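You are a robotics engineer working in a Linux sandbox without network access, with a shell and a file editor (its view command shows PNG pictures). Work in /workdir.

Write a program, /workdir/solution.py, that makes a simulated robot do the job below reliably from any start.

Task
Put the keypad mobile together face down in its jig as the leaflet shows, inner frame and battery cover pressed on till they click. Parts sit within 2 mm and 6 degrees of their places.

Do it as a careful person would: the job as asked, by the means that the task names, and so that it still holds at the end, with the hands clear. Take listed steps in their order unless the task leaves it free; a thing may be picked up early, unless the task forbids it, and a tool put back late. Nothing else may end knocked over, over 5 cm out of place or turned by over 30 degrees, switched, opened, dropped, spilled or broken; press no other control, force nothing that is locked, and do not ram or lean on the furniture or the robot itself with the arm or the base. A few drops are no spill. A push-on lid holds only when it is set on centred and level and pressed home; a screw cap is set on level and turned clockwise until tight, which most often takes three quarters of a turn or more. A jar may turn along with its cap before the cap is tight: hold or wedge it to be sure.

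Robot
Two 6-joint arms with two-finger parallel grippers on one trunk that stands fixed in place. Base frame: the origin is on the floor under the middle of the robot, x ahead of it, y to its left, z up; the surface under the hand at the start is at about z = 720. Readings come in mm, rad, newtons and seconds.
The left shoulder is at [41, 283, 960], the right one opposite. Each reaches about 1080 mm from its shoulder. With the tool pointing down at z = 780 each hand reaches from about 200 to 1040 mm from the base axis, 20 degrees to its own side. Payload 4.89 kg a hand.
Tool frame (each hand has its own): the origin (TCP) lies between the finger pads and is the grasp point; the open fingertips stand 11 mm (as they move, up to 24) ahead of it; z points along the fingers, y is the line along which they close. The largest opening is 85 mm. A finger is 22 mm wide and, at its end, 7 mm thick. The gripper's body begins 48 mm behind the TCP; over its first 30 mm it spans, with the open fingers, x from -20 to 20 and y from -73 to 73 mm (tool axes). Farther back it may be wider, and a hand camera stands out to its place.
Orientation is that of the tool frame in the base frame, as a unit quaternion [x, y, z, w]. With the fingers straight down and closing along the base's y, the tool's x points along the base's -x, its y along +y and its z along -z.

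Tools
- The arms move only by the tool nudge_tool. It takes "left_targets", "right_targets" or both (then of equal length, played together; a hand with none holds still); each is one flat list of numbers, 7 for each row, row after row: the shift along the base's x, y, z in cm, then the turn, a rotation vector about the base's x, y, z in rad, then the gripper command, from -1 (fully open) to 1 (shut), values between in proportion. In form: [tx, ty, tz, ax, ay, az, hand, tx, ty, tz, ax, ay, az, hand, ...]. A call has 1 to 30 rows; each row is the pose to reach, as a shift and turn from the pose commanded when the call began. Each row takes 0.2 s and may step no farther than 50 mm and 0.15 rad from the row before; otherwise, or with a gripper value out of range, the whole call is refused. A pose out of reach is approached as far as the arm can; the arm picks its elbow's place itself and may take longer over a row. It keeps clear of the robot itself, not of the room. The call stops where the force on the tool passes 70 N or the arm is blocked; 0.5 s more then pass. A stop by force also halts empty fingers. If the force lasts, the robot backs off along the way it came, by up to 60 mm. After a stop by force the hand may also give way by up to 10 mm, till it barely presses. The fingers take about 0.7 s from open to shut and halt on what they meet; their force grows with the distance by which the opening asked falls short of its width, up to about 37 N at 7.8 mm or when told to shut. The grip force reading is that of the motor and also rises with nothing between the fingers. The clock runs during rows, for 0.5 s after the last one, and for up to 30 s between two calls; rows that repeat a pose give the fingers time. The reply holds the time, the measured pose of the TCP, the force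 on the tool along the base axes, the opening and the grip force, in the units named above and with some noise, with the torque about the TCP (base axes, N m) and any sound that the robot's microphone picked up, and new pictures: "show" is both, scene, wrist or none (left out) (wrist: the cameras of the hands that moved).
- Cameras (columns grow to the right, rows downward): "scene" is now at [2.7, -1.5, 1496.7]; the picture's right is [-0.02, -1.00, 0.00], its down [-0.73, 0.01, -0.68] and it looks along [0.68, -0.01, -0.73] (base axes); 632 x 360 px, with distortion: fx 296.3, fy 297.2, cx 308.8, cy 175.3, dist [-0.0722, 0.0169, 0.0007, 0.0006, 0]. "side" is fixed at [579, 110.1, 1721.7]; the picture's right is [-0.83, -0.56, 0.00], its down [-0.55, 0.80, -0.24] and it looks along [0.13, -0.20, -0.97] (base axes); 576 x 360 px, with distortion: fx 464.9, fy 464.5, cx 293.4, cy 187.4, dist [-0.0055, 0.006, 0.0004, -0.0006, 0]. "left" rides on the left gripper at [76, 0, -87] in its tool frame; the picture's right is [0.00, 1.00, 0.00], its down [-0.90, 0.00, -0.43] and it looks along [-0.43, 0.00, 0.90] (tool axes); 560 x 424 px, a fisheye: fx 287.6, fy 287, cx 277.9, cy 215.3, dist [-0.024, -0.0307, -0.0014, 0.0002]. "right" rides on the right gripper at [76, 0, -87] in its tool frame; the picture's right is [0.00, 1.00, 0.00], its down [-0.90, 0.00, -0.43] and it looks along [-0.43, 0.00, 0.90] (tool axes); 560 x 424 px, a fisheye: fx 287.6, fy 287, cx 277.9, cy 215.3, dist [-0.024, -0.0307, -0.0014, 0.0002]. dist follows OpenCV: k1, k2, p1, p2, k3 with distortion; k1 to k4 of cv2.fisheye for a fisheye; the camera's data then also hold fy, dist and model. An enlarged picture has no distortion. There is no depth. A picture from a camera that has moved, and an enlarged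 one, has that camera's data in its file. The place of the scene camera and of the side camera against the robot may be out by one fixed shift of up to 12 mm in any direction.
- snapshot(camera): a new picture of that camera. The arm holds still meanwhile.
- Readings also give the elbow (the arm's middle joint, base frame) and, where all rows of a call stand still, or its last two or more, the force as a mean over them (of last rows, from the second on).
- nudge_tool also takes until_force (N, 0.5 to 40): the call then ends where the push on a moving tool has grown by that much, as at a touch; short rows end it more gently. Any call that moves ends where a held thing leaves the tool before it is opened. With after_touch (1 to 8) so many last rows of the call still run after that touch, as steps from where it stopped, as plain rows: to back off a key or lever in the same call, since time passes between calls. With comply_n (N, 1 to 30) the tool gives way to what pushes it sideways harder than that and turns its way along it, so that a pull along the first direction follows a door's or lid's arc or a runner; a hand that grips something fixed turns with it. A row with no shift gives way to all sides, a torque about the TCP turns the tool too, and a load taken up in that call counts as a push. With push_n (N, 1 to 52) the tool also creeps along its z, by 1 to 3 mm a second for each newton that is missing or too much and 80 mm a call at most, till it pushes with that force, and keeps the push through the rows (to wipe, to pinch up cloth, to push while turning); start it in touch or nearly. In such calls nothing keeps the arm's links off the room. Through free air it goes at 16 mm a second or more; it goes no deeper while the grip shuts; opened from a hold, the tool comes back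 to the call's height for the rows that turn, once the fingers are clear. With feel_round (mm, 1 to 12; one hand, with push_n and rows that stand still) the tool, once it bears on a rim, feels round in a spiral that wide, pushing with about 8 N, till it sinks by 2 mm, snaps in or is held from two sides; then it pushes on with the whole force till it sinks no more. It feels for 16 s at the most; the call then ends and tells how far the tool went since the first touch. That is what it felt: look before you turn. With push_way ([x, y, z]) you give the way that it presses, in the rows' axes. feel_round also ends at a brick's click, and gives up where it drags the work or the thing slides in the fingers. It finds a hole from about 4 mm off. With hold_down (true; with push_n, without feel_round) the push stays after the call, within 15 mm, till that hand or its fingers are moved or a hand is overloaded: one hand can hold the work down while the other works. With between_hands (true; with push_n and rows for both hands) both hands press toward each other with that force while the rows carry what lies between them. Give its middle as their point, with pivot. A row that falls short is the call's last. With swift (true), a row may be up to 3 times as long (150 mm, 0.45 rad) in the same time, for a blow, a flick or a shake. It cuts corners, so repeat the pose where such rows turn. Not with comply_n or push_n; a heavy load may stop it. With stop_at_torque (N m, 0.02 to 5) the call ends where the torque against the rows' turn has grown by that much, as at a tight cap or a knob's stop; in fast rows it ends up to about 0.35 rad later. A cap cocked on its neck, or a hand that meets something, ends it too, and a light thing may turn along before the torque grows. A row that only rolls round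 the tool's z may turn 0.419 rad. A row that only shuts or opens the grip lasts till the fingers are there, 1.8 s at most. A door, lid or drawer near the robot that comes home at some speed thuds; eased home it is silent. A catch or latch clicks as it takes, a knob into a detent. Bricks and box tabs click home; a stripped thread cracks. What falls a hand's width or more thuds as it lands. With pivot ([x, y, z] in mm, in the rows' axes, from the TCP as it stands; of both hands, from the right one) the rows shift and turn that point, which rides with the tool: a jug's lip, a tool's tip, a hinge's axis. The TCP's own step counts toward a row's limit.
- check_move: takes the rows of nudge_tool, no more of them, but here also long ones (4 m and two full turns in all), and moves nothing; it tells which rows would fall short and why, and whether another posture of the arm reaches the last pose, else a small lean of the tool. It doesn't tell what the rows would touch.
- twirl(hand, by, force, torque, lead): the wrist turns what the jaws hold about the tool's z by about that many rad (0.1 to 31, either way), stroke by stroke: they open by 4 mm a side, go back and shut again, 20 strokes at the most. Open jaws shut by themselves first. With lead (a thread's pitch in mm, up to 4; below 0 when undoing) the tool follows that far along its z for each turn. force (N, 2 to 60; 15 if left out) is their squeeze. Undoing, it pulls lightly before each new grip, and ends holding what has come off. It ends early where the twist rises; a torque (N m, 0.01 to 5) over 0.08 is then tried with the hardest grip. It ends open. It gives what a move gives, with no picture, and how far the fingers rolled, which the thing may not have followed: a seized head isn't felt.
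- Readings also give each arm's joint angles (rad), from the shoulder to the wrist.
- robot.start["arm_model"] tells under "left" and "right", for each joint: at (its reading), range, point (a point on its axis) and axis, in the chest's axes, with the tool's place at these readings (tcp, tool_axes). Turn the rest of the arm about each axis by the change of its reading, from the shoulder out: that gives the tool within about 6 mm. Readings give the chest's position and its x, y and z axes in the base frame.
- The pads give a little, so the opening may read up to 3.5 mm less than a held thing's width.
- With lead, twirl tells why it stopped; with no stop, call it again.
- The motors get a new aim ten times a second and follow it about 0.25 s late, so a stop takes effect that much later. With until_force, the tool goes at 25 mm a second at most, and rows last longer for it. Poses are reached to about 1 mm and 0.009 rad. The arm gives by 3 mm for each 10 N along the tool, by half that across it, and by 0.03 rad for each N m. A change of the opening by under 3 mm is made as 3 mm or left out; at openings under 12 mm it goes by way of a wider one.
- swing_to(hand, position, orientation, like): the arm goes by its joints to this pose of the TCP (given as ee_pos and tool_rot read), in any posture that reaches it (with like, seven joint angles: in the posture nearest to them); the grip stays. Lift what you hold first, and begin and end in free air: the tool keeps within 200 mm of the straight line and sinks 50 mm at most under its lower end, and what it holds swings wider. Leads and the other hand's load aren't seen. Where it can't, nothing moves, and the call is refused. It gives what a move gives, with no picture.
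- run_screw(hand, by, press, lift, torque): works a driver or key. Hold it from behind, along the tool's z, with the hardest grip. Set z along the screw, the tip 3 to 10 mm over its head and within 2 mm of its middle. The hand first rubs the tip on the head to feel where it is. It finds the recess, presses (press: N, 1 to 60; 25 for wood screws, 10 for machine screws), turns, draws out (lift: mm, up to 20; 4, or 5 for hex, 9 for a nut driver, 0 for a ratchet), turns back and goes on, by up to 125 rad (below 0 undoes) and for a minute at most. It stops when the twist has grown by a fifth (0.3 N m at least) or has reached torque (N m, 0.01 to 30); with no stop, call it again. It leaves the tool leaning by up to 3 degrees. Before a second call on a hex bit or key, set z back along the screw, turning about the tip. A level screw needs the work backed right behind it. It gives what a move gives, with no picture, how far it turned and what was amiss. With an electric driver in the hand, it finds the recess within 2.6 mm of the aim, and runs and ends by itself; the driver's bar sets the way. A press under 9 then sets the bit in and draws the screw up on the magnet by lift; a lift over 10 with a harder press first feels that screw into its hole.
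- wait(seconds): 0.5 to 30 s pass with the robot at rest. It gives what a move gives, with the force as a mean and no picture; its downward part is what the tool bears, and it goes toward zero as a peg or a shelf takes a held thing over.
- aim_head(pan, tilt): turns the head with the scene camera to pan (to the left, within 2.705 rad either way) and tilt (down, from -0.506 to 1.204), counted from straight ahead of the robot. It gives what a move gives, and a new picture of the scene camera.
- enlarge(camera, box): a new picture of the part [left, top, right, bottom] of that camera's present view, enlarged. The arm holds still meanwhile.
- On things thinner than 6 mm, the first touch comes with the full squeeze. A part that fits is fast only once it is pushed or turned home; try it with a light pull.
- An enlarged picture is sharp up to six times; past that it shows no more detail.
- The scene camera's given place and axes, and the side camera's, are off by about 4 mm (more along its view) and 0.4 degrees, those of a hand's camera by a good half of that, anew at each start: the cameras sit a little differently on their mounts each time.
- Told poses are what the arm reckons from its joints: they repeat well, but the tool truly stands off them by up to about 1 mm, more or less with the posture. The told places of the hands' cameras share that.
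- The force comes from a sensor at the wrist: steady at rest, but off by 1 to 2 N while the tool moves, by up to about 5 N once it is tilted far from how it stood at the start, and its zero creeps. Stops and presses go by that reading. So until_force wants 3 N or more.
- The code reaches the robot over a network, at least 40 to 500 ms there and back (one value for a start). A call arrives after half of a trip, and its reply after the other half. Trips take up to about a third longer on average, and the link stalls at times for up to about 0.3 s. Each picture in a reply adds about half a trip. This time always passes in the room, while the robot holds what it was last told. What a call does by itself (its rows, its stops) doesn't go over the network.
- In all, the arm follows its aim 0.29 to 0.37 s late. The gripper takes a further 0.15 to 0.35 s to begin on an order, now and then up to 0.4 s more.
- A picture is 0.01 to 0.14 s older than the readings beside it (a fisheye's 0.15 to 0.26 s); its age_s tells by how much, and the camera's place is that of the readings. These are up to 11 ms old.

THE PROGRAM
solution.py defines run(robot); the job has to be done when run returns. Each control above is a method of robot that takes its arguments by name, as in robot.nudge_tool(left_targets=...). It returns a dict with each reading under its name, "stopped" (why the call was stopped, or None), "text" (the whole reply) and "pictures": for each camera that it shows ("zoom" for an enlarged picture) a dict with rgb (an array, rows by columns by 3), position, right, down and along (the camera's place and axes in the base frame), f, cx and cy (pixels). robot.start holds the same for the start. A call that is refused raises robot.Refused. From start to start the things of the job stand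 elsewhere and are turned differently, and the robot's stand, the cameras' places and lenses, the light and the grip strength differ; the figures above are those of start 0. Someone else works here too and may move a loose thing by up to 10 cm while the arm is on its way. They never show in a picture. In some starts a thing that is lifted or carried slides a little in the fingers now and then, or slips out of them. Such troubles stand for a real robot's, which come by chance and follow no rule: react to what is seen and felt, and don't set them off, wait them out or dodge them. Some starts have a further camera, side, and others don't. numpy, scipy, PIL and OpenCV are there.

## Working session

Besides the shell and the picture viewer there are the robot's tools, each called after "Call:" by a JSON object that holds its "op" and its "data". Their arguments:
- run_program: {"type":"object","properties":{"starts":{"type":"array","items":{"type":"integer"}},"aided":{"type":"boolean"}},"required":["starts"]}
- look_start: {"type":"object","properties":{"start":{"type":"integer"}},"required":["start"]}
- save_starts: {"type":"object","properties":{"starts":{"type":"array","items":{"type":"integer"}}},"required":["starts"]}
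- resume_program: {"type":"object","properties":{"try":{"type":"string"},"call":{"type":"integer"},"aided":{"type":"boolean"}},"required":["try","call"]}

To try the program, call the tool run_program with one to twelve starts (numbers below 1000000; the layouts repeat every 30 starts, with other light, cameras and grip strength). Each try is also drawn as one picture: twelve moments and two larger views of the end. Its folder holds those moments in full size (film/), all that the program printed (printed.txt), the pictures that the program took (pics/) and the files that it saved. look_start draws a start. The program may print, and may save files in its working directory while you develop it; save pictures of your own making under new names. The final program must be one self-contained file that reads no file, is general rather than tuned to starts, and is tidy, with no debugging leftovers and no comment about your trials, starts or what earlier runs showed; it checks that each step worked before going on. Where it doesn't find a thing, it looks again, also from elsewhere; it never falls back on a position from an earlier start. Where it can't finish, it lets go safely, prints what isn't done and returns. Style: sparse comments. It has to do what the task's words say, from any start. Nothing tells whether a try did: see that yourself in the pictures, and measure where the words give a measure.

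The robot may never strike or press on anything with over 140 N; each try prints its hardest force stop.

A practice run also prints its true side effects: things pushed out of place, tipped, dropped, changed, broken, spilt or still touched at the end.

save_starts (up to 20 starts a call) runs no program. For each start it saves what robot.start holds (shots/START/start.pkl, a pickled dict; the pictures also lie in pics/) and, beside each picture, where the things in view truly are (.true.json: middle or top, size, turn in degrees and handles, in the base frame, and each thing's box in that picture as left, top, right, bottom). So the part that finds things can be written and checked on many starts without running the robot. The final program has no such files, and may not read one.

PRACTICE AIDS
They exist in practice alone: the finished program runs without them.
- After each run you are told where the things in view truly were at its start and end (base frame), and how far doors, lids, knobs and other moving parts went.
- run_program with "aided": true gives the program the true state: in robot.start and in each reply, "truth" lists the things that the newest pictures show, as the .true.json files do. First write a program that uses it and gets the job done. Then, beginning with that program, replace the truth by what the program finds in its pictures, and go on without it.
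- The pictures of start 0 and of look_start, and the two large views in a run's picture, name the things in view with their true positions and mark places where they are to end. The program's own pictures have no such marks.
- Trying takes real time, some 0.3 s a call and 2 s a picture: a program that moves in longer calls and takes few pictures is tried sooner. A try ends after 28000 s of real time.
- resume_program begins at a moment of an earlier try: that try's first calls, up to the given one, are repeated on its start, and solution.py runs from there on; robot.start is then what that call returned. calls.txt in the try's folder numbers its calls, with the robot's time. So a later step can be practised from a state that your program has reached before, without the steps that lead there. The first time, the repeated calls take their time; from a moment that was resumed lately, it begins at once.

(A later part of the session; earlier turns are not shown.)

```bash
cd /workdir && ls && wc -l src/*.py && cat mk.sh && cat src/a_head.py src/b_shapes.py src/c_vision.py
```

```text
alltruth.pkl
brief.py
cal1.py
cal1b.py
cal1c.py
cal1d.py
dev.py
devfit.py
devlog.py
dv.py
ed.py
ex1.py
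ex2.py
ex3.py
ex4.py
ex5.py
ex6.py
ex7.py
ex8.py
ex9.py
lastpics.py
lib0.py
mk.sh
mont.py
ov.py
ov2.py
pics
runs
shots
show.py
solution.py
src
start0
stats.py
t1.py
t2.py
tmp
   85 src/a_head.py
   97 src/b_shapes.py
  291 src/c_vision.py
   65 src/d_models.py
  182 src/e_arm.py
  139 src/f_bench.py
   83 src/g_grasp.py
  157 src/h_job.py
  338 src/i_job.py
 1437 total
#!/bin/sh
cd /workdir
if [ "$1" = final ]; then cat src/[a-z]_*.py | grep -v '^ *note(' > solution.py
else cat src/[a-z]_*.py devlog.py $1 > solution.py; fi
python -c "import solution"
"""Assembles the keypad mobile in its jig. Lengths in mm, angles in rad."""
import re
from collections import Counter
from contextlib import suppress
from copy import copy
from itertools import cycle, product

import cv2
import numpy as np
from scipy.ndimage import gaussian_filter1d
from scipy.spatial.transform import Rotation as Rot

TABLE = 720.0
UP = np.array([0.0, 0.0, 1.0])


def turn(yaw):
    return Rot.from_rotvec([0, 0, yaw])


def wrap(angle, period=2 * np.pi):
    return (angle + period / 2) % period - period / 2


class Pose:
    def __init__(self, p, r=None):
        self.p = np.array(p, float)
        self.r = Rot.identity() if r is None else r

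    def __matmul__(self, other):
        return Pose(self.apply(other.p), self.r * other.r)

    def apply(self, points):
        return self.r.apply(points) + self.p

    def inv(self):
        return Pose(-self.r.inv().apply(self.p), self.r.inv())

    def moved(self, shift):
        return Pose(self.p + shift, self.r)

    def turned(self, yaw):
        return Pose(self.p, self.r * turn(yaw))

    def level(self, z):
        return Pose([*self.p[:2], z], turn(self.yaw))

    @property
    def yaw(self):
        x = self.r.apply([1, 0, 0])
        return np.arctan2(x[1], x[0])

    @property
    def tilt(self):
        return np.arccos(np.clip(self.r.apply(UP)[2], -1, 1))


class Box:
    def __init__(self, pose, low, high):
        self.pose, self.low, self.high = pose, np.array(low, float), np.array(high, float)

    def gap(self, points, axes=3):
        """How far points lie outside the box; below zero inside."""
        local = self.pose.inv().apply(points)
        return np.maximum(self.low - local, local - self.high)[..., :axes].max(-1)

    def hides(self, eye, points):
        start = self.pose.inv().apply(eye)
        ray = self.pose.inv().apply(points) - start
        ray[np.abs(ray) < 1e-9] = 1e-9
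        a, b = (self.low - start) / ray, (self.high - start) / ray
        enter, leave = np.minimum(a, b).max(1), np.maximum(a, b).min(1)
        return (enter < leave) & (enter < 1) & (leave > 0)

    def corners(self):
        return self.pose.apply(list(product(*zip(self.low, self.high))))


class Trouble(Exception):
    pass


class Slip(Trouble):
    pass


# ---------------------------------------------------------------- shapes

COLOURS = dict(
    table=(128, 140, 152), blue=(62, 95, 168), black=(48, 51, 56), dark=(62, 66, 74), grey=(96, 104, 116),
    pale=(143, 149, 162), silver=(172, 175, 183), white=(210, 214, 218), red=(182, 74, 70),
    gold=(190, 172, 115), brass=(170, 148, 85), amber=(205, 138, 55), orange=(182, 123, 92),
    yellow=(203, 193, 100), green=(50, 124, 80), navy=(38, 48, 86), brown=(150, 112, 78))


def tone(rgb):
    """Brightness and two colour axes, in which a change of light is a mere offset."""
    r, g, b = np.moveaxis(np.log(np.asarray(rgb, np.float32) + 14), -1, 0)
    return np.stack([(r + g + b) / 3, 0.9 * (r - b), 1.2 * (g - (r + b) / 2)], -1)


class Patch:
    """A level rectangle with round corners; `foot` is the lower end of its side walls."""

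    def __init__(self, colour, z, lx, ly=None, r=0.0, x=0.0, y=0.0, foot=None, weight=1.0):
        self.colour, self.z, self.foot, self.weight = colour, z, foot, weight
        self.mid = np.array([x, y], float)
        self.r = lx / 2 if ly is None else max(r, 0.01)
        self.core = np.array([lx, ly or lx]) / 2 - self.r

    def distance(self, xy):
        d = np.abs(xy - self.mid) - self.core
        return np.linalg.norm(np.maximum(d, 0), axis=-1) + np.minimum(d.max(-1), 0) - self.r

    def rim(self, gap):
        points, normals = [], []
        for k, sign in enumerate([(1, 1), (-1, 1), (-1, -1), (1, -1)]):
            corner = self.mid + self.core * sign
            n = int(round(self.r * np.pi / 2 / min(gap, 0.6 * self.r + 0.5)))
            for a in (k + (np.arange(n) + 0.5) / max(n, 1)) * np.pi / 2:
                normals.append(np.array([np.cos(a), np.sin(a)]))
                points.append(corner + self.r * normals[-1])
            out = np.array([np.cos((k + 1) * np.pi / 2), np.sin((k + 1) * np.pi / 2)])
            length = 2 * self.core[k % 2]
            n = int(round(length / gap))
            for t in (np.arange(n) + 0.5) / max(n, 1) * length:
                normals.append(out)
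                points.append(corner + self.r * out + t * np.array([-out[1], out[0]]))
        return np.array(points), np.array(normals)


class Shape:
    """The edges and colours of a thing seen from above; later patches cover earlier ones.

    `blocks` (x from, x to, y from, y to, height) make up its bulk and are mirrored in x and y.
    """

    def __init__(self, patches, period=2 * np.pi, blocks=()):
        self.patches, self.period = patches, period
        body = patches[0]
        self.size = 2 * (body.core + body.r)
        self.top = body.z
        self.height = max([patch.z for patch in patches] + [block[4] for block in blocks])
        self.blocks = blocks or [(0, self.size[0] / 2, 0, self.size[1] / 2, self.height)]
        gap = np.clip(self.size.sum() / 70, 0.6, 2.0)
        rows = []
        for k, patch in enumerate(patches):
            xy, out = patch.rim(gap)
            inner, outer = self.cover(xy - 0.3 * out), self.cover(xy + 0.3 * out)
            for q, n, i, o in zip(xy, out, inner, outer):
                if i != k or o > k or not patch.weight:
                    continue
                step = tone(COLOURS[patches[o].colour if o >= 0 else 'table']) - tone(COLOURS[patch.colour])
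                rows.append([*q, patch.z, *n, 0, *step, patch.weight, o < 0, 0, k])
                if patch.foot is not None:
                    rows.append([*q, patch.foot, *n, 0, *step, patch.weight, o < 0, 1, k])
        rows = np.array(rows)
        self.points, self.normals, self.steps = rows[:, :3], rows[:, 3:6], rows[:, 6:9]
        self.weights, self.outer, self.foot = rows[:, 9], rows[:, 10] > 0, rows[:, 11] > 0
        self.patch = rows[:, 12].astype(int)
        self.faint = ~self.steps.any(1)
        xy = np.array(list(product(np.linspace(-0.43, 0.43, 12), repeat=2))) * self.size
        xy = xy[np.all([np.abs(patch.distance(xy)) > 0.5 for patch in patches], 0) & (self.cover(xy) >= 0)]
        self.face = np.c_[xy, [patches[k].z for k in self.cover(xy)]]
        self.tones = tone([COLOURS[patches[k].colour] for k in self.cover(xy)])

    def cover(self, xy):
        index = np.full(len(xy), -1)
        for k, patch in enumerate(self.patches):
            index[patch.distance(xy) < 0] = k
        return index

    def box(self, pose, margin=0.0):
        half = self.size / 2 + margin
        return Box(pose, [*-half, 0], [*half, self.height])

    def solids(self, pose, margin):
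        def spans(near, far):
            return [(near - margin, far + margin), (-far - margin, margin - near)] if near else [(-far - margin, far + margin)]

        return [Box(pose, [x[0], y[0], -5], [x[1], y[1], z])
                for x0, x1, y0, y1, z in self.blocks for x in spans(x0, x1) for y in spans(y0, y1)]

# ---------------------------------------------------------------- vision

class View:
    """One picture with its camera. `covers` are boxes that stand in the way."""

    def __init__(self, picture, covers=()):
        self.rgb = picture.get('rgb')
        axes = np.array([picture['right'], picture['down'], picture['along']], float).T
        self.pose = self.told = Pose(picture['position'], Rot.from_matrix(axes))
        self.focal = np.array([picture['f'], picture.get('fy', picture['f'])])
        self.centre = np.array([picture['cx'], picture['cy']])
        self.model, self.dist = picture.get('model'), picture.get('dist')
        self.covers = list(covers)

    def past(self, covers):
        view = copy(self)
        view.covers = self.covers + covers
        return view

    def project(self, points, pose=None):
        x, y, z = (pose or self.pose).inv().apply(points).T
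        z = np.maximum(z, 1e-3)
        a, b, k = x / z, y / z, self.dist
        r2 = a * a + b * b + 1e-12
        if self.model == 'fisheye':
            t = np.arctan(np.sqrt(r2))
            m = t * (1 + k[0] * t**2 + k[1] * t**4 + k[2] * t**6 + k[3] * t**8) / np.sqrt(r2)
            a, b = a * m, b * m
        elif k is not None:
            m = 1 + k[0] * r2 + k[1] * r2**2 + k[4] * r2**3
            a, b = (a * m + 2 * k[2] * a * b + k[3] * (r2 + 2 * a * a),
                    b * m + 2 * k[3] * a * b + k[2] * (r2 + 2 * b * b))
        return self.centre + self.focal * np.stack([a, b], -1)

    def sees(self, points, pixels, margin=3):
        height, width = self.rgb.shape[:2]
        ok = (pixels > margin).all(1) & (pixels < [width - 1 - margin, height - 1 - margin]).all(1)
        if self.model == 'fisheye':
            ok &= np.linalg.norm(pixels - self.centre, axis=1) < 0.9 * self.focal[0]
        for cover in self.covers:
            ok[ok] = ~cover.hides(self.pose.p, points[ok])
        return ok

    def detail(self, point):
        """Pixels to the millimetre at a point."""
        return self.focal[0] / max((self.pose.inv().apply(point))[2], 1)

    def sample(self, pixels, blur=0.0):
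        rgb = self.rgb.astype(np.float32)
        if blur > 0.3:
            rgb = cv2.GaussianBlur(rgb, (0, 0), blur)
        pixels = np.clip(pixels, -10, 10000).astype(np.float32)
        return cv2.remap(rgb, pixels[..., 0], pixels[..., 1], cv2.INTER_LINEAR, borderMode=cv2.BORDER_REPLICATE)

    def tones(self, points):
        pixels = self.project(points)
        return tone(self.sample(pixels[None]))[0], self.sees(points, pixels)

    def likeness(self, shape, pose):
        """How well the colours at a place suit a shape, in the light that the table round it shows."""
        face, seen = self.tones(pose.apply(shape.face))
        ring, clear = self.tones(pose.apply((shape.points + 10 * shape.normals)[shape.outer]))
        if seen.mean() < 0.3 or not clear.any():
            return 0.0
        off = (face - shape.tones)[seen] - np.median(ring[clear], 0) + tone(COLOURS['table'])
        return float(np.exp(-0.5 * ((off / [0.45, 0.3, 0.2])**2).sum(1)).mean())


class Plan:
    """Views redrawn as a map of the plane z = 0 of `pose`, with the colour edges in it."""

    def __init__(self, views, pose, half, scale):
        self.pose, self.scale = pose, scale
        self.half = np.ceil(np.array(half) * scale).astype(int)
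        ys, xs = np.mgrid[-self.half[1]:self.half[1] + 1, -self.half[0]:self.half[0] + 1] / scale
        points = pose.apply(np.stack([xs, ys, 0 * xs], -1).reshape(-1, 3))
        self.rgb = np.zeros(xs.shape + (3,), np.float32)
        slope = np.zeros(xs.shape + (2, 3), np.float32)
        depth = np.zeros(xs.shape, np.float32)
        for view in views:
            pixels = view.project(points)
            seen = view.sees(points, pixels, 1).reshape(xs.shape)
            if not seen.any():
                continue
            inside = cv2.distanceTransform(seen.astype(np.uint8), cv2.DIST_C, 3)
            rgb = view.sample(pixels.reshape(xs.shape + (2,)), 0.4 * view.detail(points[seen.ravel()].mean(0)) / scale)
            smooth = tone(cv2.GaussianBlur(rgb, (0, 0), 0.9))
            use = (inside > depth) & (inside > 2)
            self.rgb[use], depth[use] = rgb[use], inside[use]
            slope[use] = np.stack(np.gradient(smooth, axis=(1, 0)), 2)[use]
        self.seen = depth > 0
        self.contrast = np.sqrt((slope**2).sum((2, 3)))
        unit = slope / np.hypot(self.contrast, 0.03)[:, :, None, None]
        gx, gy = unit[:, :, 0], unit[:, :, 1]
        self.layers = [np.dstack([gx, (gx**2 - gy**2).sum(-1)]), np.dstack([gy, 2 * (gx * gy).sum(-1)])]

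    def points(self, rows, columns):
        xy = (np.stack([columns, rows], -1) - self.half) / self.scale
        return self.pose.apply(np.c_[xy, np.zeros(len(xy))])

    def search(self, shape, yaws, allowed=None, count=1, apart=None, signed=False):
        """The best places of a shape whose top lies in the plane, as (score, pose), best first."""
        use = ~shape.foot & (np.abs(shape.points[:, 2] - shape.top) < 4)
        weights = shape.weights[use] / shape.weights[use].sum()
        steps = shape.steps[use] / (np.linalg.norm(shape.steps[use], axis=1, keepdims=True) + 1e-6)
        plain = np.where(shape.outer[use], 0.4 if signed else 1.0, shape.faint[use])
        reach = int(np.linalg.norm(shape.points[:, :2], axis=1).max() * self.scale) + 2
        if allowed is None:
            allowed = np.ones(self.seen.shape, bool)
        rows, columns = np.nonzero(allowed)
        if not len(rows):
            return []
        top, left, bottom, right = rows.min(), columns.min(), rows.max() + 1, columns.max() + 1
        layers = [np.pad(a, ((reach, reach), (reach, reach), (0, 0)))[top:bottom + 2 * reach, left:right + 2 * reach]
                  for a in self.layers]
        best = np.full((bottom - top, right - left), -1, np.float32)
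        best_yaw = np.zeros_like(best)
        for yaw in yaws:
            spot = np.rint(turn(yaw).apply(shape.points[use])[:, :2] * self.scale).astype(int) + reach
            nx, ny, _ = turn(yaw).apply(shape.normals[use]).T
            score = 0
            for layer, n, twice in zip(layers, (nx, ny), (nx**2 - ny**2, 2 * nx * ny)):
                kernel = np.zeros((2 * reach + 1, 2 * reach + 1, 4), np.float32)
                np.add.at(kernel, (spot[:, 1], spot[:, 0]),
                          np.c_[steps * (n * (1 - plain))[:, None], twice * plain] * weights[:, None])
                score = score + cv2.matchTemplate(layer, kernel, cv2.TM_CCORR)
            best_yaw[score > best] = yaw
            best = np.maximum(best, score)
        best[~allowed[top:bottom, left:right]] = -1
        found = []
        for _ in range(count):
            row, column = np.unravel_index(best.argmax(), best.shape)
            if best[row, column] <= 0:
                break
            r = self.pose.r * turn(best_yaw[row, column])
            at = self.points([row + top], [column + left])[0]
            found.append((float(best[row, column]), Pose(at - r.apply(UP) * shape.top, r)))
            cv2.circle(best, (int(column), int(row)), int((apart or shape.size.min() * 0.6) * self.scale) + 1, -1, -1)
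        return found


def yaw_range(shape, scale, spread=np.pi):
    step = min(2.0 / (np.linalg.norm(shape.size) / 2 * scale), 0.25)
    spread = min(spread, shape.period / 2)
    return np.linspace(-spread, spread, 2 * int(np.ceil(spread / step)) + 1) if spread > 0.01 else [0.0]


def find_edges(shape, view, pose, span):
    """Looks for each edge of the shape across its expected place, `span` mm to either side."""
    points, normals = pose.apply(shape.points), pose.r.apply(shape.normals)
    ray = view.pose.p - points
    facing = (ray * normals).sum(1) / np.linalg.norm(ray, axis=1)
    walled = np.array([p.foot is not None for p in shape.patches])[shape.patch]
    crease = walled & ~shape.foot & (facing > 0)
    pixels = view.project(points)
    shown = ~shape.faint & (~shape.foot | (facing > 0)) & (~crease | (facing > 0.15))
    index = np.nonzero(shown & view.sees(points, pixels, 5))[0]
    if not len(index):
        return index, np.zeros((0, 2)), np.zeros((0, 2)), np.zeros(0)
    points, normals, pixels, crease = points[index], normals[index], pixels[index], crease[index]
    along = view.project(points + 0.1 * np.cross(pose.r.apply(UP), normals)) - pixels
    along /= np.linalg.norm(along, axis=1, keepdims=True)
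    across = along[:, ::-1] * [1, -1]
    across *= np.sign(((view.project(points + 0.1 * normals) - pixels) * across).sum(1))[:, None]
    span = max(span * view.detail(pose.p), 1.5)
    offsets = np.arange(-np.ceil(span) - 3, np.ceil(span) + 3.1, 0.5)
    line = pixels[:, None] + offsets[:, None] * across[:, None]
    strips = view.sample(np.concatenate([line + k * along[:, None] for k in range(-2, 3)]))
    profile = strips.reshape((5,) + line.shape[:2] + (3,)).mean(0)
    slope = 2 * gaussian_filter1d(tone(profile), 1.8, axis=1, order=1)
    steps = np.where(crease[:, None], [-1.0, 0, 0], shape.steps[index])
    steps /= np.linalg.norm(steps, axis=1, keepdims=True) + 1e-6
    free = shape.outer[index] & ~crease
    response = np.where(free[:, None], np.linalg.norm(slope * [0.7, 1.3, 1.3], axis=2), (slope * steps[:, None]).sum(2))
    peaks = (response >= np.roll(response, 1, 1)) & (response >= np.roll(response, -1, 1)) & (np.abs(offsets) <= span)
    rank = np.where(peaks, np.sqrt(np.maximum(response, 0)) * np.exp(-0.5 * (offsets / span)**2), 0)
    rows, at = np.arange(len(index)), rank.argmax(1)
    strength = np.where(rank.max(1) > 0, response[rows, at], 0)
    # The place comes from the plain grey levels, which blur shifts to neither side.
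    plain = gaussian_filter1d(profile, 1.8, axis=1, order=1)
    plain = (plain * plain[rows, at][:, None]).sum(2)
    at = np.clip(at, 4, len(offsets) - 5)
    for _ in range(3):
        at = at + (plain[rows, at + 1] > plain[rows, at]) - (plain[rows, at - 1] > plain[rows, at])
    a, b, c = plain[rows, at - 1], plain[rows, at], plain[rows, at + 1]
    offset = offsets[at] + 0.5 * np.clip(0.5 * (a - c) / np.minimum(a - 2 * b + c, -1e-9), -1, 1)
    weight = shape.weights[index] * np.where(crease, 0.25, 1) * np.clip(strength / 0.02 - 0.4, 0, 1)
    return index, pixels + offset[:, None] * across, across, weight


def nudged(pose, change):
    return pose @ Pose(change[:3], Rot.from_rotvec(change[3:6]))


def fit(shape, views, guess, slack, spans=(1.5, 0.7, 0.3, 0.2), mount=None):
    """Fits a shape's pose to the edges in the views.

    `slack` is the doubt about the guess in x, y, z and the three turns. With `mount`, six more
    values are fitted: how the camera truly sits. Returns the pose, the share of the edges in
    view that were found, the share in view, and the mount.
    """
    slack = np.array(slack, float)
    x = np.zeros(len(slack))

    def misses(x, edges):
        pose = nudged(guess, x)
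        return np.concatenate([
            ((view.project(pose.apply(shape.points[index]), mount and view.told @ nudged(mount, x[6:])) - at)
             * across).sum(1) / view.detail(pose.p) for view, (index, at, across, _) in edges])

    for span in spans:
        if mount:
            for view in views:
                view.pose = view.told @ nudged(mount, x[6:])
        edges = [(view, find_edges(shape, view, nudged(guess, x), span)) for view in views]
        edges = [e for e in edges if len(e[1][0])]
        if sum(len(e[1][0]) for e in edges) < 12:
            return guess, 0.0, 0.0, mount
        weight = np.concatenate([e[1][3] for e in edges])
        pixel = 1 / np.mean([view.detail(guess.p) for view, _ in edges])
        width = max(span / 4, 0.4 * pixel)
        tiny = 1e-3 * slack
        miss = misses(x, edges)
        slopes = np.stack([(misses(x + d, edges) - miss) / d.sum() for d in np.diag(tiny)], 1)
        change = np.zeros(len(x))
        for soft in (2, 1.5, 1, 1, 1):
            left = miss + slopes @ change
            w = weight / (1 + (left / (soft * width))**2)**2 / (3 * width)**2
            change = -np.linalg.solve(slopes.T @ (slopes * w[:, None]) + np.diag(slack**-2.0),
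                                      slopes.T @ (w * miss) + x / slack**2)
        x = x + change
    index = np.concatenate([e[1][0] for e in edges])
    good = (np.abs(misses(x, edges)) < max(0.25, 1.2 * pixel)) & (weight > 0)
    support = (shape.weights[index] * good).sum() / shape.weights[index].sum()
    in_view = shape.weights[np.unique(index[~shape.foot[index]])].sum() / shape.weights[~shape.foot & ~shape.faint].sum()
    return nudged(guess, x), support, in_view, mount and nudged(mount, x[6:])


def spot(shape, view, near, reach, spread=np.pi, rise=0.3, tilt=0.003):
    """Finds a shape in one view, within `reach` of a pose along its x and y and turned by up to
    `spread`. Returns its pose and how well it matches."""
    reach, tilt = np.broadcast_to(reach, 2), np.broadcast_to(tilt, 2)
    scale = min(3.0, 110 / shape.size.max(), 150 / reach.max())
    plan = Plan([view], near @ Pose(shape.top * UP), reach + np.linalg.norm(shape.size) / 2, scale)
    cells = np.dstack(np.indices(plan.seen.shape)[::-1])
    allowed = (np.abs(cells - plan.half) <= reach * scale).all(2)
    wide = reach.min() > 30
    found = plan.search(shape, yaw_range(shape, scale, spread), allowed, 6 if wide else 3, None if wide else 1.0, wide)
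    guesses = [pose for _, pose in found]
    if spread > 3 and shape.period > 4:
        guesses += [pose.turned(np.pi) for pose in guesses[:2]]
    slack = [*np.minimum(reach, 3), rise, *tilt, min(spread, shape.period / 2, 0.1)]
    spans = [span for span in (4, 2.5) if span * scale < 3 or rise > 1.5] + [1.5, 0.7, 0.4, 0.3]
    best = near, 0.0
    for guess in [near] + guesses:
        pose, support, in_view, _ = fit(shape, [view], guess, slack, spans)
        match = support * min(1, in_view / 0.25) * (min(1, 0.4 + 1.2 * view.likeness(shape, pose)) if wide else 1)
        if match > best[1] + 0.03:
            best = pose, match
    return best


def crossing(views, points):
    """Where the lines of sight through these points meet."""
    rays = [point - view.pose.p for view, point in zip(views, points)]
    across = [np.eye(3) - np.outer(ray, ray) / (ray @ ray) for ray in rays]
    return np.linalg.solve(sum(across), sum(a @ point for a, point in zip(across, points)))


def locate(shape, views, near):
    """The full pose of a shape from two views, and how well it matches."""
    top, guesses = shape.top * UP, [near]
    for reach in (22, 4):
        found = [spot(shape, view, guesses[-1], reach, np.pi, 2.0, 0.15) for view in views]
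        middle = crossing(views, [pose.apply(top) for pose, _ in found])
        guesses += [Pose(middle - pose.r.apply(top), pose.r) for pose, _ in sorted(found, key=lambda f: f[1])]
    slack = [2, 2, 3, 0.2, 0.2, min(0.1, shape.period)]
    fits = [fit(shape, views, guess, slack, (2.5, 1.5, 0.7, 0.5, 0.4)) for guess in guesses]
    return max(((pose, support * min(1, in_view / 0.25)) for pose, support, in_view, _ in fits), key=lambda f: f[1])


def calibrate(views, jig):
    """How a camera sits on its hand, from views of the jig with the wrist turned."""
    poses, matches = zip(*[spot(JIG, view, jig, 20, 0.1, 3.0) for view in views])
    rows = np.vstack([np.c_[np.eye(3), -view.told.r.as_matrix()] for view in views] + [np.c_[np.zeros((3, 3)), np.eye(3) / 20]])
    x = np.linalg.lstsq(rows, np.concatenate([pose.p for pose in poses] + [np.zeros(3)]), rcond=None)[0]
    jig, support, _, mount = fit(JIG, views, Pose(x[:3], poses[np.argmax(matches)].r),
                                 [3, 3, 3, 0.002, 0.002, 0.02, 2, 2, 2, 0.003, 0.003, 0.003],
                                 (2.5, 1.5, 1, 0.7, 0.5), Pose(x[3:]))
    return jig, mount, support
```

```bash
cd /workdir && cat src/d_models.py src/e_arm.py src/f_bench.py src/g_grasp.py
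```

```text
# ---------------------------------------------------------------- the things

class Part:
    """A step of the leaflet. The part sits at x, z on `guide`, or on the jig.

    The fingertips grip it `hold` over its underside, and its middle is `crown` high.
    """

    def __init__(self, name, guide, x, z, hold, shape, crown=None, clicks=False):
        self.name, self.guide, self.hold, self.shape, self.clicks = name, guide, hold, shape, clicks
        self.crown = crown or shape.height
        self.place = Pose([x, 0, z])
        self.seat = guide.seat @ self.place if guide else self.place
        self.long = bool(shape.size[0] > 85)


# Every thing has x towards the phone's foot and z = 0 at its underside.
JIG = Shape([Patch('brown', 7.8, 160, 83.9, 4, foot=0)], np.pi,
            [(0, 80, 0, 42, 8), (0, 104, 0, 13, 6), (0, 69, 0, 19, 16), (48, 69, 0, 33, 16),
             (52, 69, 28, 33, 20.5), (64, 69, 16, 33, 20.5)])
BOARD_REST = Shape([Patch('black', 8, 110, 32)])
SHELL = Part('front shell', None, 0, 16, 0.5, Shape(
    [Patch('blue', 4.1, 128, 56, 6.8, foot=0.3), Patch('black', 1.5, 36, 30, 1, x=-25),
     Patch('table', 1.5, 42, 36, 2, x=23, weight=0.5)],
    blocks=[(0, 64, 0, 28, 1.5), (0, 61, 0, 20, 3.7), (59.5, 64, 14, 22.5, 10), (50, 60, 19.5, 27, 10)]), crown=3.7)
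BOARD = Part('main board', SHELL, 0, 6.8, -3.0, Shape(
    [Patch('green', 1.6, 120, 44, 1.5, foot=0), Patch('silver', 3, 28, 30, x=-36, y=-1),
     Patch('silver', 3, 18, 14, x=-6.5, y=-9)] + [Patch('gold', 2.2, 5, 3, x=53.5, y=y) for y in (-6, 0, 6)]))
FRAME = Part('inner frame', SHELL, 0, 4.5, 1.5, Shape(
    [Patch('grey', 7.2, 128, 56, 6.5, foot=0)]
    + [Patch('grey', 8, lx, ly, x=x) for x, lx, ly in
       ((-54.5, 11, 22), (-40, 14, 14), (-22, 18, 32), (-3.5, 15, None), (32, 54, 46))]
    + [Patch('gold', 7.2, 2.7, x=55, y=y, weight=2) for y in (-6, 0, 6)],
    blocks=[(0, 64, 0, 28, 7.2), (0, 61, 0, 20, 9.3)]), clicks=True)
STEPS = [
    SHELL,
    Part('earpiece', SHELL, -54.4, 1.5, 1.2, Shape(
        [Patch('red', 5, 9, 18, 1, foot=0)] + [Patch('gold', 5, 2.5, y=y, weight=2) for y in (-5, 5)], np.pi)),
    Part('charging socket', SHELL, 55, 1.5, 1.2, Shape(
        [Patch('silver', 5, 10, 14, 1, foot=0), Patch('gold', 5, 4, 10, weight=2)], np.pi)),
    Part('display', SHELL, -25, 1.5, 1.0, Shape(
        [Patch('white', 4.5, 42, 36, 1, foot=0), Patch('silver', 4.5, 38, 32, 1, weight=0.2),
         Patch('amber', 4.5, 16, 18, 1, x=13, weight=2)]), crown=5.2),
    Part('keypad', SHELL, 23, 0.7, 2.7, Shape(
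        [Patch('pale', 6.7, 46, 40, 1, foot=1.5), Patch('dark', 6.7, 6, 34, 1, x=-18)]
        + [Patch('dark', 6.7, 3.25, x=x, y=y) for x in (-8.2, 0, 8.2, 16.4) for y in (-11.55, 0, 11.55)]), crown=5.9),
    BOARD,
    FRAME,
    Part('camera', FRAME, -40, 7.2, 1.4, Shape(
        [Patch('black', 5.5, 12, 12, 1, foot=0), Patch('silver', 5.5, 9), Patch('navy', 5.5, 6)], np.pi / 2)),
    Part('vibration motor', FRAME, -3.5, 7.2, 1.4, Shape(
        [Patch('brass', 5.5, 13, foot=0), Patch('black', 5.5, 8)], 0.01)),
    Part('torch lamp', FRAME, -54.5, 7.2, 1.4, Shape(
        [Patch('yellow', 5.5, 9, 20, 1, foot=0)] + [Patch('white', 5.5, 5.6, y=y) for y in (-5, 5)], np.pi)),
    Part('ringer', FRAME, -22, 7.2, 1.4, Shape(
        [Patch('orange', 5.5, 16, 30, 2, foot=0), Patch('pale', 5.5, 12, 25)], np.pi)),
    Part('battery', FRAME, 32, 7.2, 1.4, Shape(
        [Patch('black', 5.5, 52, 44, 1.5, foot=0), Patch('white', 5.5, 47, 39), Patch('red', 5.5, 8, 40, x=22)]
        + [Patch('gold', 5.5, 4, 4, x=24, y=y) for y in (-6, 0, 6)])),
    Part('battery cover', FRAME, 0, 7.2, 1.5, Shape(
        [Patch('blue', 7, 128, 56, 6, foot=0), Patch('white', 7, 6, 17, 2.5, x=-55, weight=2),
         Patch('silver', 7, 11.8, x=-40.5, weight=2), Patch('black', 7, 6.8, x=-40.5, weight=2)]), clicks=True),
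]


# ---------------------------------------------------------------- the arms

DOWN = Rot.from_quat([0, 1, 0, 0])
FULL_STRETCH = 811.0


def pointing_down(yaw, lean=0.0):
    """The camera lies on the side that faces away from `yaw`; a lean above zero raises it."""
    return turn(yaw) * Rot.from_rotvec([0, lean, 0]) * DOWN


def heading(r):
    y = r.apply([0, 1, 0])
    return np.arctan2(-y[0], y[1])


def tip(width):
    """How far the fingertips stand ahead of the TCP."""
    return np.interp(width, [0, 12, 22.4, 30.4, 36.5, 44.5, 56.4, 62.3, 70.5, 85.1],
                     [24.6, 25, 24.9, 24.2, 23.7, 22.5, 20.5, 19.1, 16.9, 11.5])


def hand_boxes(tool, width):
    half, end = width / 2, tip(width)
    boxes = [Box(tool, [-22, -75, -90], [22, 75, -46])]
    for s in (-1, 1):
        for x, y, z in [(12.5, (half - 1.5, half + 15), (end - 40, end + 1)), (21, (half - 3, 75), (-60, end - 28))]:
            low, high = sorted(s * np.array(y))
            boxes.append(Box(tool, [-x, low, z[0]], [x, high, z[1]]))
    return boxes


class Arm:
    def __init__(self, robot, side):
        self.robot, self.side = robot, side
        self.mirror = np.array([1, -1 if side == 'left' else 1, 1])
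        self.base = np.array(robot.start['arm_model'][side]['point'][0]) + robot.start['chest position']
        self.rest = Pose([380, -520 * self.mirror[1], 1000], DOWN)
        self.shift, self.clicks, self.grasp = np.zeros(3), 0, None
        self.read(robot.start)
        self.aim, self.command = self.tool, -1.0
        self.lens = dict(robot.start['pictures'][side])
        self.camera = self.tool.inv() @ View(self.lens).told
        self.mount = Pose([0, 0, 0])

    def read(self, reply):
        self.tool = Pose(reply[f'{self.side}_ee_pos'] + self.shift, Rot.from_quat(reply[f'{self.side}_tool_rot']))
        self.width = reply[f'{self.side}_width']
        self.clicks += bool(re.search(r'heard:.*(snap|click)', reply['text']))
        return reply

    def rebase(self, shift):
        """Shifts all that this arm tells, so that both arms agree."""
        self.shift = self.shift + shift
        self.base, self.tool, self.aim = self.base + shift, self.tool.moved(shift), self.aim.moved(shift)

    def posture(self, pose):
        """How far the arm stretches for a pose, and the angle of its last joint."""
        x, _, z = pose.r.as_matrix().T * self.mirror
        wrist = (pose.p - self.base) * self.mirror - 242 * z
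        pan = np.arctan2(wrist[1], wrist[0]) - np.arcsin(134 / max(np.hypot(*wrist[:2]), 135))
        out = np.array([np.cos(pan), np.sin(pan), 0])
        lean = np.arctan2(z @ out, -z[2])
        link = out * np.cos(lean) + UP * np.sin(lean)
        elbow_to = wrist - 100 * link
        return np.hypot(elbow_to @ out, elbow_to[2]), np.arctan2(x @ np.cross(link, z), -x @ link)

    def reaches(self, pose, spare=0.0):
        stretch, roll = self.posture(pose)
        return 250 < stretch < FULL_STRETCH - spare and abs(roll) < 3.0 - spare / 50

    def serves(self, pose):
        return self.reaches(pose, 2) and self.reaches(pose.moved(20 * UP))

    def within_reach(self, pose):
        inward = (self.base - pose.p + 242 * pose.r.apply(UP)) * [1, 1, 0]
        inward /= np.linalg.norm(inward)
        for _ in range(6):
            excess = self.posture(pose)[0] - FULL_STRETCH
            if excess > 0:
                pose = pose.moved((excess + 0.5) * inward)
        return pose

    def path(self, goal, step):
        """Poses from here to the goal; the wrist turns the way round that its joint allows."""
        start = self.aim
        short = wrap(heading(goal.r) - heading(start.r))
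        rest = (start.r.inv() * turn(-short) * goal.r).as_rotvec()
        for swing in (short, short - np.copysign(2 * np.pi, short)):
            n = int(np.ceil(max(np.linalg.norm(goal.p - start.p) / step,
                                (abs(swing) + np.linalg.norm(rest)) / 0.13, 1)))
            while True:
                poses = [self.within_reach(Pose(start.p + t * (goal.p - start.p),
                                                turn(t * swing) * start.r * Rot.from_rotvec(t * rest)))
                         for t in np.arange(1, n + 1) / n]
                if np.linalg.norm(np.diff([start.p] + [q.p for q in poses], axis=0), axis=1).max() < 48 or n > 200:
                    break
                n *= 2
            if np.abs(np.diff([self.posture(q)[1] for q in [start] + poses])).max() < 1:
                break
        return poses

    def rows(self, poses, **options):
        flat = []
        for pose in poses:
            flat += [*(pose.p - self.aim.p) / 10, *(pose.r * self.aim.r.inv()).as_rotvec(), self.command]
        reply = self.read(self.robot.nudge_tool(**{f'{self.side}_targets': [float(v) for v in flat]}, **options))
        self.aim = poses[-1]
        off = self.tool.p - self.aim.p
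        if np.linalg.norm(off[:2]) > 2 or (self.tool.r * self.aim.r.inv()).magnitude() > 0.02:
            self.aim = self.tool
        elif reply['stopped'] or abs(off[2]) > 1:
            self.aim = self.aim.moved(off * UP)
        stopped = reply['stopped'] or ''
        if self.grasp and 'left the tool' in stopped:
            raise Slip(f'the {self.grasp.part.name} slipped out of the fingers')
        return stopped

    def go(self, goal, width=None, step=35.0, hold=1, **options):
        """Moves to a pose. With `until_force` it tells whether the hand met something."""
        if width is not None:
            self.command = float(np.clip(1 - 2 * width / 85, -1, 1))
        for _ in range(4):
            poses = self.path(goal, step)
            poses, stopped = poses + poses[-1:] * hold, ''
            while poses and not stopped:
                count = 30 if (poses[:30][-1].r * self.aim.r.inv()).magnitude() < 0.5 else 22
                poses, stopped = poses[count:], self.rows(poses[:count], **options)
            if 'left the tool' not in stopped:
                break
        if stopped and 'until_force' not in options:
            raise Trouble(f'the {self.side} arm was stopped ({stopped})')
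        return bool(stopped)

    def settle(self, goal, close=0.55):
        """Goes to a pose and makes up for what the readings show to be left."""
        self.go(goal)
        for _ in range(5):
            off = goal.p - self.tool.p
            wrong = (off < -close) | (off > [close, close, close + 0.2])
            if not wrong.any():
                break
            self.go(self.aim.moved(0.7 * off * wrong))

    def jaws(self, width):
        self.go(self.aim, width, hold=2)

    def touch(self, depth, force=3.0):
        return self.go(self.aim.moved(-depth * UP), step=1.0, hold=0, until_force=force)

    def rub(self, force, yaw, shift=0.0):
        """Bears down and moves to and fro, so that a part on the rim of its pocket drops in."""
        ways = turn(yaw).apply([[x, y, 0] for x, y in ((0, 0), (2, 0), (-2, 0), (0, 0), (0, 1.5), (0, -1.5), (0, 0))])
        poses = [self.aim.moved(shift + way) for way in ways for _ in range(3)]
        self.rows([self.aim] * 2 + poses, push_n=force, push_way=[0, 0, -1])

    def lift(self, height):
        self.go(self.aim.moved(height * UP), step=10)

    def floor(self):
        """The height of the fingertips' lowest edge."""
        return self.tool.p[2] + low_corner(self.tool.r, self.width)[2]

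    def in_sight(self, points):
        view = View(self.lens, covers=hand_boxes(self.tool, self.width))
        view.pose = self.tool @ self.camera
        return points[view.sees(points, view.project(points))]

    def look(self, points):
        """An enlarged picture that holds these points."""
        pixels = View(self.lens).project(points, self.tool @ self.camera)
        size = np.array(self.lens['rgb'].shape[1::-1]) - 1.0
        low, high = np.clip(pixels.min(0) - 8, 0, size - 40), np.clip(pixels.max(0) + 8, 40, size)
        reply = self.robot.enlarge(camera=self.side, box=[*map(float, low), *map(float, high)])
        view = View(reply['pictures']['zoom'])
        self.tool = Pose(self.tool.p, view.told.r * self.camera.r.inv())
        view.told = self.tool @ self.camera
        view.pose = view.told @ self.mount
        view.covers = hand_boxes(self.tool, self.width)
        return view


# ---------------------------------------------------------------- the bench

def disc(radius):
    return cv2.getStructuringElement(cv2.MORPH_ELLIPSE, (2 * int(radius) + 1,) * 2)


class Bench:
    """Where things lie, where the table is bare, and where bulky things stand."""
    MIDDLE, HALF, SCALE = np.array([770.0, 0.0]), np.array([450.0, 560.0]), 0.5

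    def __init__(self):
        self.jig = self.board_rest = self.room = self.bulky = None
        self.loose, self.fitted = {}, []
        self.last_seen, self.not_at = {}, {part: [] for part in STEPS}

    def cells(self, points):
        index = np.rint((np.atleast_2d(points)[:, :2] - self.MIDDLE + self.HALF) * self.SCALE).astype(int)
        return np.clip(index, 0, (2 * self.HALF * self.SCALE).astype(int))

    def at(self, chart, points):
        column, row = self.cells(points).T
        return chart[row, column]

    def paint(self, chart, boxes):
        for box in boxes:
            cv2.fillConvexPoly(chart, cv2.convexHull(self.cells(box.corners()).astype(np.int32)), 0)
        return chart

    def seat(self, part):
        return self.jig @ part.seat

    def top(self):
        """The height of the jig with all that is in it."""
        return TABLE + max([JIG.height] + [part.seat.p[2] + part.shape.height for part in self.fitted])

    def phone(self):
        return Box(self.jig, [-70, -34, 0], [70, 34, self.top() - TABLE])

    def over_jig(self, point, margin=0.0):
        return JIG.box(self.jig, margin).gap(point, 2) < 0

    def misfit(self, part, pose):
        """A pose as seen from the part's seat."""
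        off = self.seat(part).inv() @ pose
        return off.turned(wrap(off.yaw, part.shape.period) - off.yaw)

    def obstacles(self, part, margin):
        boxes = JIG.solids(self.jig, margin / 2)
        for other in self.fitted:
            boxes += other.shape.solids(self.seat(other), margin / 2)
        if self.board_rest:
            boxes.append(BOARD_REST.box(self.board_rest, margin * (part is not BOARD)))
        return boxes + [other.shape.box(pose, margin) for other, pose in self.loose.items() if other is not part]

    def record(self, part, pose):
        self.loose[part] = pose
        self.last_seen.pop(part, None)

    def lose(self, part, near):
        self.loose.pop(part, None)
        self.last_seen[part] = near

    def find_jig(self, views):
        plan = Plan(views, Pose([*self.MIDDLE, TABLE + JIG.top]), self.HALF, 0.35)
        found = plan.search(JIG, yaw_range(JIG, 0.35, 0.6) - np.pi / 2, signed=True)
        return found[0][1] if found and found[0][0] > 0.55 else None

    def chart(self, views):
        """Finds the loose parts in views of the whole bench, the clearest first."""
        plan = Plan(views, Pose([*self.MIDDLE, TABLE + 2]), self.HALF, self.SCALE)
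        calm = cv2.erode(((plan.contrast < 0.035) & plan.seen).astype(np.uint8), disc(3))
        _, labels, stats, _ = cv2.connectedComponentsWithStats(calm, connectivity=4)
        wide = stats[:, 4] > (150 * self.SCALE)**2
        wide[0] = False
        bare = cv2.dilate(wide[labels].astype(np.uint8), disc(4))
        found = [(score * max(view.likeness(part.shape, pose) for view in views), part, pose)
                 for part in STEPS if part not in self.fitted for score, pose in self.candidates(part, views, bare)]
        self.loose = {}
        for score, part, pose in sorted(found, key=lambda f: -f[0]):
            taken = [JIG.box(self.jig)] + [other.shape.box(at) for other, at in self.loose.items()]
            if (part not in self.loose and score > 0.22 and all(box.gap(pose.p, 2) > 1 for box in taken)
                    and all(np.linalg.norm((pose.p - point)[:2]) > 8 for point in self.not_at[part])):
                self.record(part, pose)
                if score < 0.4:
                    self.last_seen[part] = pose.p
                note('  charted', part.name, score, pose)
        unknown = self.paint(1 - bare, self.obstacles(None, 12) + [JIG.box(self.jig, 15)])
        self.room = cv2.distanceTransform(1 - unknown, cv2.DIST_L2, 5) / self.SCALE
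        bulky = cv2.morphologyEx(unknown, cv2.MORPH_OPEN, disc(22 * self.SCALE)) * plan.seen
        self.bulky = (cv2.distanceTransform(bulky, cv2.DIST_L2, 5)
                      - cv2.distanceTransform(1 - bulky, cv2.DIST_L2, 5)) / self.SCALE

    def candidates(self, part, views, bare):
        shape = part.shape
        scale = 1.0 if shape.size.max() < 25 else 0.65 if shape.size.max() < 60 else 0.5
        z = TABLE + shape.top + BOARD_REST.top * (part is BOARD)
        plan = Plan(views, Pose([*self.MIDDLE, z]), [340, 480], scale)
        points = plan.points(*np.indices(plan.seen.shape).reshape(2, -1))
        near_bare = self.at(cv2.dilate(bare, disc((shape.size.min() / 2 + 30) * self.SCALE)), points)
        return plan.search(shape, yaw_range(shape, scale), near_bare.reshape(plan.seen.shape) > 0, 6, signed=True)

    def room_for(self, part):
        """A map of how far the table is bare round each place, but for this part."""
        free = self.paint(np.ones(self.room.shape, np.uint8), self.obstacles(part, 0))
        return np.minimum(self.room, cv2.distanceTransform(free, cv2.DIST_L2, 5) / self.SCALE)

    def way_out(self, part):
        """Where on its edge and by how much to push a part clear of other things, or the board back on its rest."""
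        pose, room, boxes, options = self.loose[part], self.room_for(part), self.obstacles(part, 2), []
        points = pose.apply(part.shape.points)
        for k in range(4):
            side = turn(k * np.pi / 2).apply([1, 0, 0])
            edge, way = pose.apply(side * part.shape.size[k % 2] / 2), -turn(pose.yaw).apply(side)
            finger = Pose(edge, turn(pose.yaw + k * np.pi / 2)).apply(list(product((5, 12, 19), (-11, 0, 11), [1])))
            blocked = 100 * any(box.gap(finger).min() < 0 for box in boxes)
            for length in (15, 30, 50, 75):
                lack = [t * np.maximum(18 - self.at(room, points + t * length * way), 0).mean() for t in (0.3, 0.6, 1, 1)]
                options.append((blocked + length / 30 + sum(lack), edge, length * way))
            if part is BOARD and self.board_rest and k % 2 and pose.tilt > 0.1:
                back = (self.board_rest.p - pose.p) @ way
                if 5 < back < 35 and self.board_rest.inv().apply(pose.p)[0]**2 < 40**2:
                    options.append((blocked, edge, back * way))
        return min(options, key=lambda option: option[0])[1:]

    def free_places(self, part):
        """Bare places with room for a part and the fingers, those just before the jig first."""
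        room = self.room_for(part)
        points = self.jig.p + np.array(list(product(range(-200, 1, 10), range(-250, 251, 10), [0])))
        wanted = (np.linalg.norm(part.shape.size) / 2 if part else 0) + 25
        cost = (np.linalg.norm(points - self.jig.p + [110, 0, 0], axis=1)
                + 20 * np.maximum(wanted - self.at(room, points), 0)
                + 2 * np.maximum(self.at(self.bulky, points) + 110, 0))
        return points[np.argsort(cost)[:30]]

    def block(self, point):
        """Marks a place that turned out not to be bare."""
        cv2.circle(self.room, tuple(map(int, self.cells(point)[0])), int(40 * self.SCALE), 0, -1)


# ---------------------------------------------------------------- grasps

def low_corner(r, width):
    """From the TCP to the lowest edge of the fingertips."""
    return r.apply([np.copysign(11, -r.apply([1, 0, 0])[2]), 0, tip(width)])


def hand_points(width):
    half, end = width / 2, tip(width)
    rim = [(x, 0) for x in np.linspace(-11, 11, 7)] + [(x, z) for x in (-11, 11) for z in (4, 8, 14, 22, 30)]
    fingers = [(x, half + y, end - z) for x, z in rim for y in (0, 3.7, 7.5)]
    fingers += [(x, half + y, end - z) for x in (-8, 0, 8) for y, z in ((11, 8), (15, 15), (16, 28))]
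    body = [(x, y, z) for x in (-18, 18) for y, z in ((half + 22, end - 40), (min(73, half + 45), -45))]
    body += [(x, y, z) for x in (-40, 60, 98) for y in (0, 25) for z in (-72, -105)]
    body += [(x, y, z) for x, y in ((-45, 0), (0, 45), (45, 0)) for z in (-105, -160)]
    points = np.array(fingers + body)
    return np.vstack([points, points * [1, -1, 1]])


class Grasp:
    """A hold on a part. The hand is turned by `quarter` right angles against it, leans by `lean`
    and is shifted from its middle by `shift`. Where it can't reach otherwise, it grips `skew` askew.
    A `direct` grasp suits the part's seat too."""

    def __init__(self, part, arm, direct, hold, quarter, lean, shift, skew):
        self.part, self.arm, self.direct, self.hold = part, arm, direct, hold
        self.quarter, self.lean, self.shift, self.skew = quarter, lean, shift, skew
        self.width = part.shape.size[1 - quarter % 2]
        self.span = (self.width + 11 * abs(np.sin(skew))) / np.cos(skew)
        self.opening = min(85.0, self.span + 9 + 12 * abs(skew))
        # Jaws that stop just short of the thin board's width can't flip it if they ride over its edge.
        self.closed = self.width - (2.5 if part is BOARD else 8)
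        self.cost = (np.degrees(abs(lean)) * (1.5 if direct and not part.long else 0.7)
                     + 0.25 * abs(shift) + 3 * np.degrees(abs(skew)))
        self.kind = (part, arm, quarter)

    def tool(self, pose):
        r = pointing_down(self.quarter * np.pi / 2 + self.skew, self.lean)
        corner = low_corner(r, self.span - 2)
        slope = max(abs(np.tan(self.lean)), 1e-6)
        depth = 0.6 * (self.part.shape.top - self.hold)
        inward = (r.apply([0, 0, tip(self.span - 2)]) - corner) * [1, 1, 0]
        middle = inward / np.linalg.norm(inward) * (min(depth / slope, 22) - depth * slope) / 2
        anchor = turn(self.quarter * np.pi / 2).apply([self.shift, 0, self.hold])
        return pose @ Pose(anchor - middle - corner, r)

    def holds(self):
        return (self.width + self.closed) / 2 < self.arm.width < self.span + 2

    def free(self, along, across):
        """Two values, for the way along the pads and the closing line, in the part's axes."""
        return (across, along) if self.quarter % 2 else (along, across)

    def seats(self, seat):
        """Of the poses in the seat that look alike, those that leave the closing line across the phone."""
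        period = self.part.shape.period
        return [seat.turned(k * np.pi / 2) for k in range(4)
                if (k + self.quarter) % 2 == 0 and (period < 2 or k * np.pi / 2 % period < 0.01)]


def clash(tool, opening, boxes, bench):
    """A cost for how deep the hand would stand in other things."""
    points = tool.apply(hand_points(opening))
    depth = max(0, -min(box.gap(points).min() for box in boxes))
    height = points[:, 2] - TABLE
    inside = bench.at(bench.bulky, points) + 6 - np.where(height > 82, 0.3 * height, 0)
    return 20 * depth + 3 * max(0, inside.max())


def grasps(part, arms, direct, hold):
    turns = [0, 2] if part.long or (direct and part.shape.period > 2) else range(4)
    steepest = 46 if part.long else 12 if direct else 38
    # The thin board comes off a bare top only in the corners of the pads.
    flattest = 16 if part is BOARD and hold >= 0 else 0
    ways = [(hold, lean, 0) for lean in range(-46, 47, 2) if flattest <= abs(lean) <= steepest]
    if part.long and not flattest:
        ways += [(hold - 1.5 * (hold < 0), lean, skew) for lean in (-46, 46) for skew in range(-32, 33, 4) if skew]
    reach = 30 if part.long else max(part.shape.size.min() / 2 - 10, 7.5)
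    options = [Grasp(part, arm, direct, depth, quarter, np.radians(lean), shift, np.radians(skew))
               for arm, (depth, lean, skew), quarter, shift in product(arms, ways, turns, np.linspace(-reach, reach, 5))]
    return sorted(options, key=lambda grasp: grasp.cost)
```

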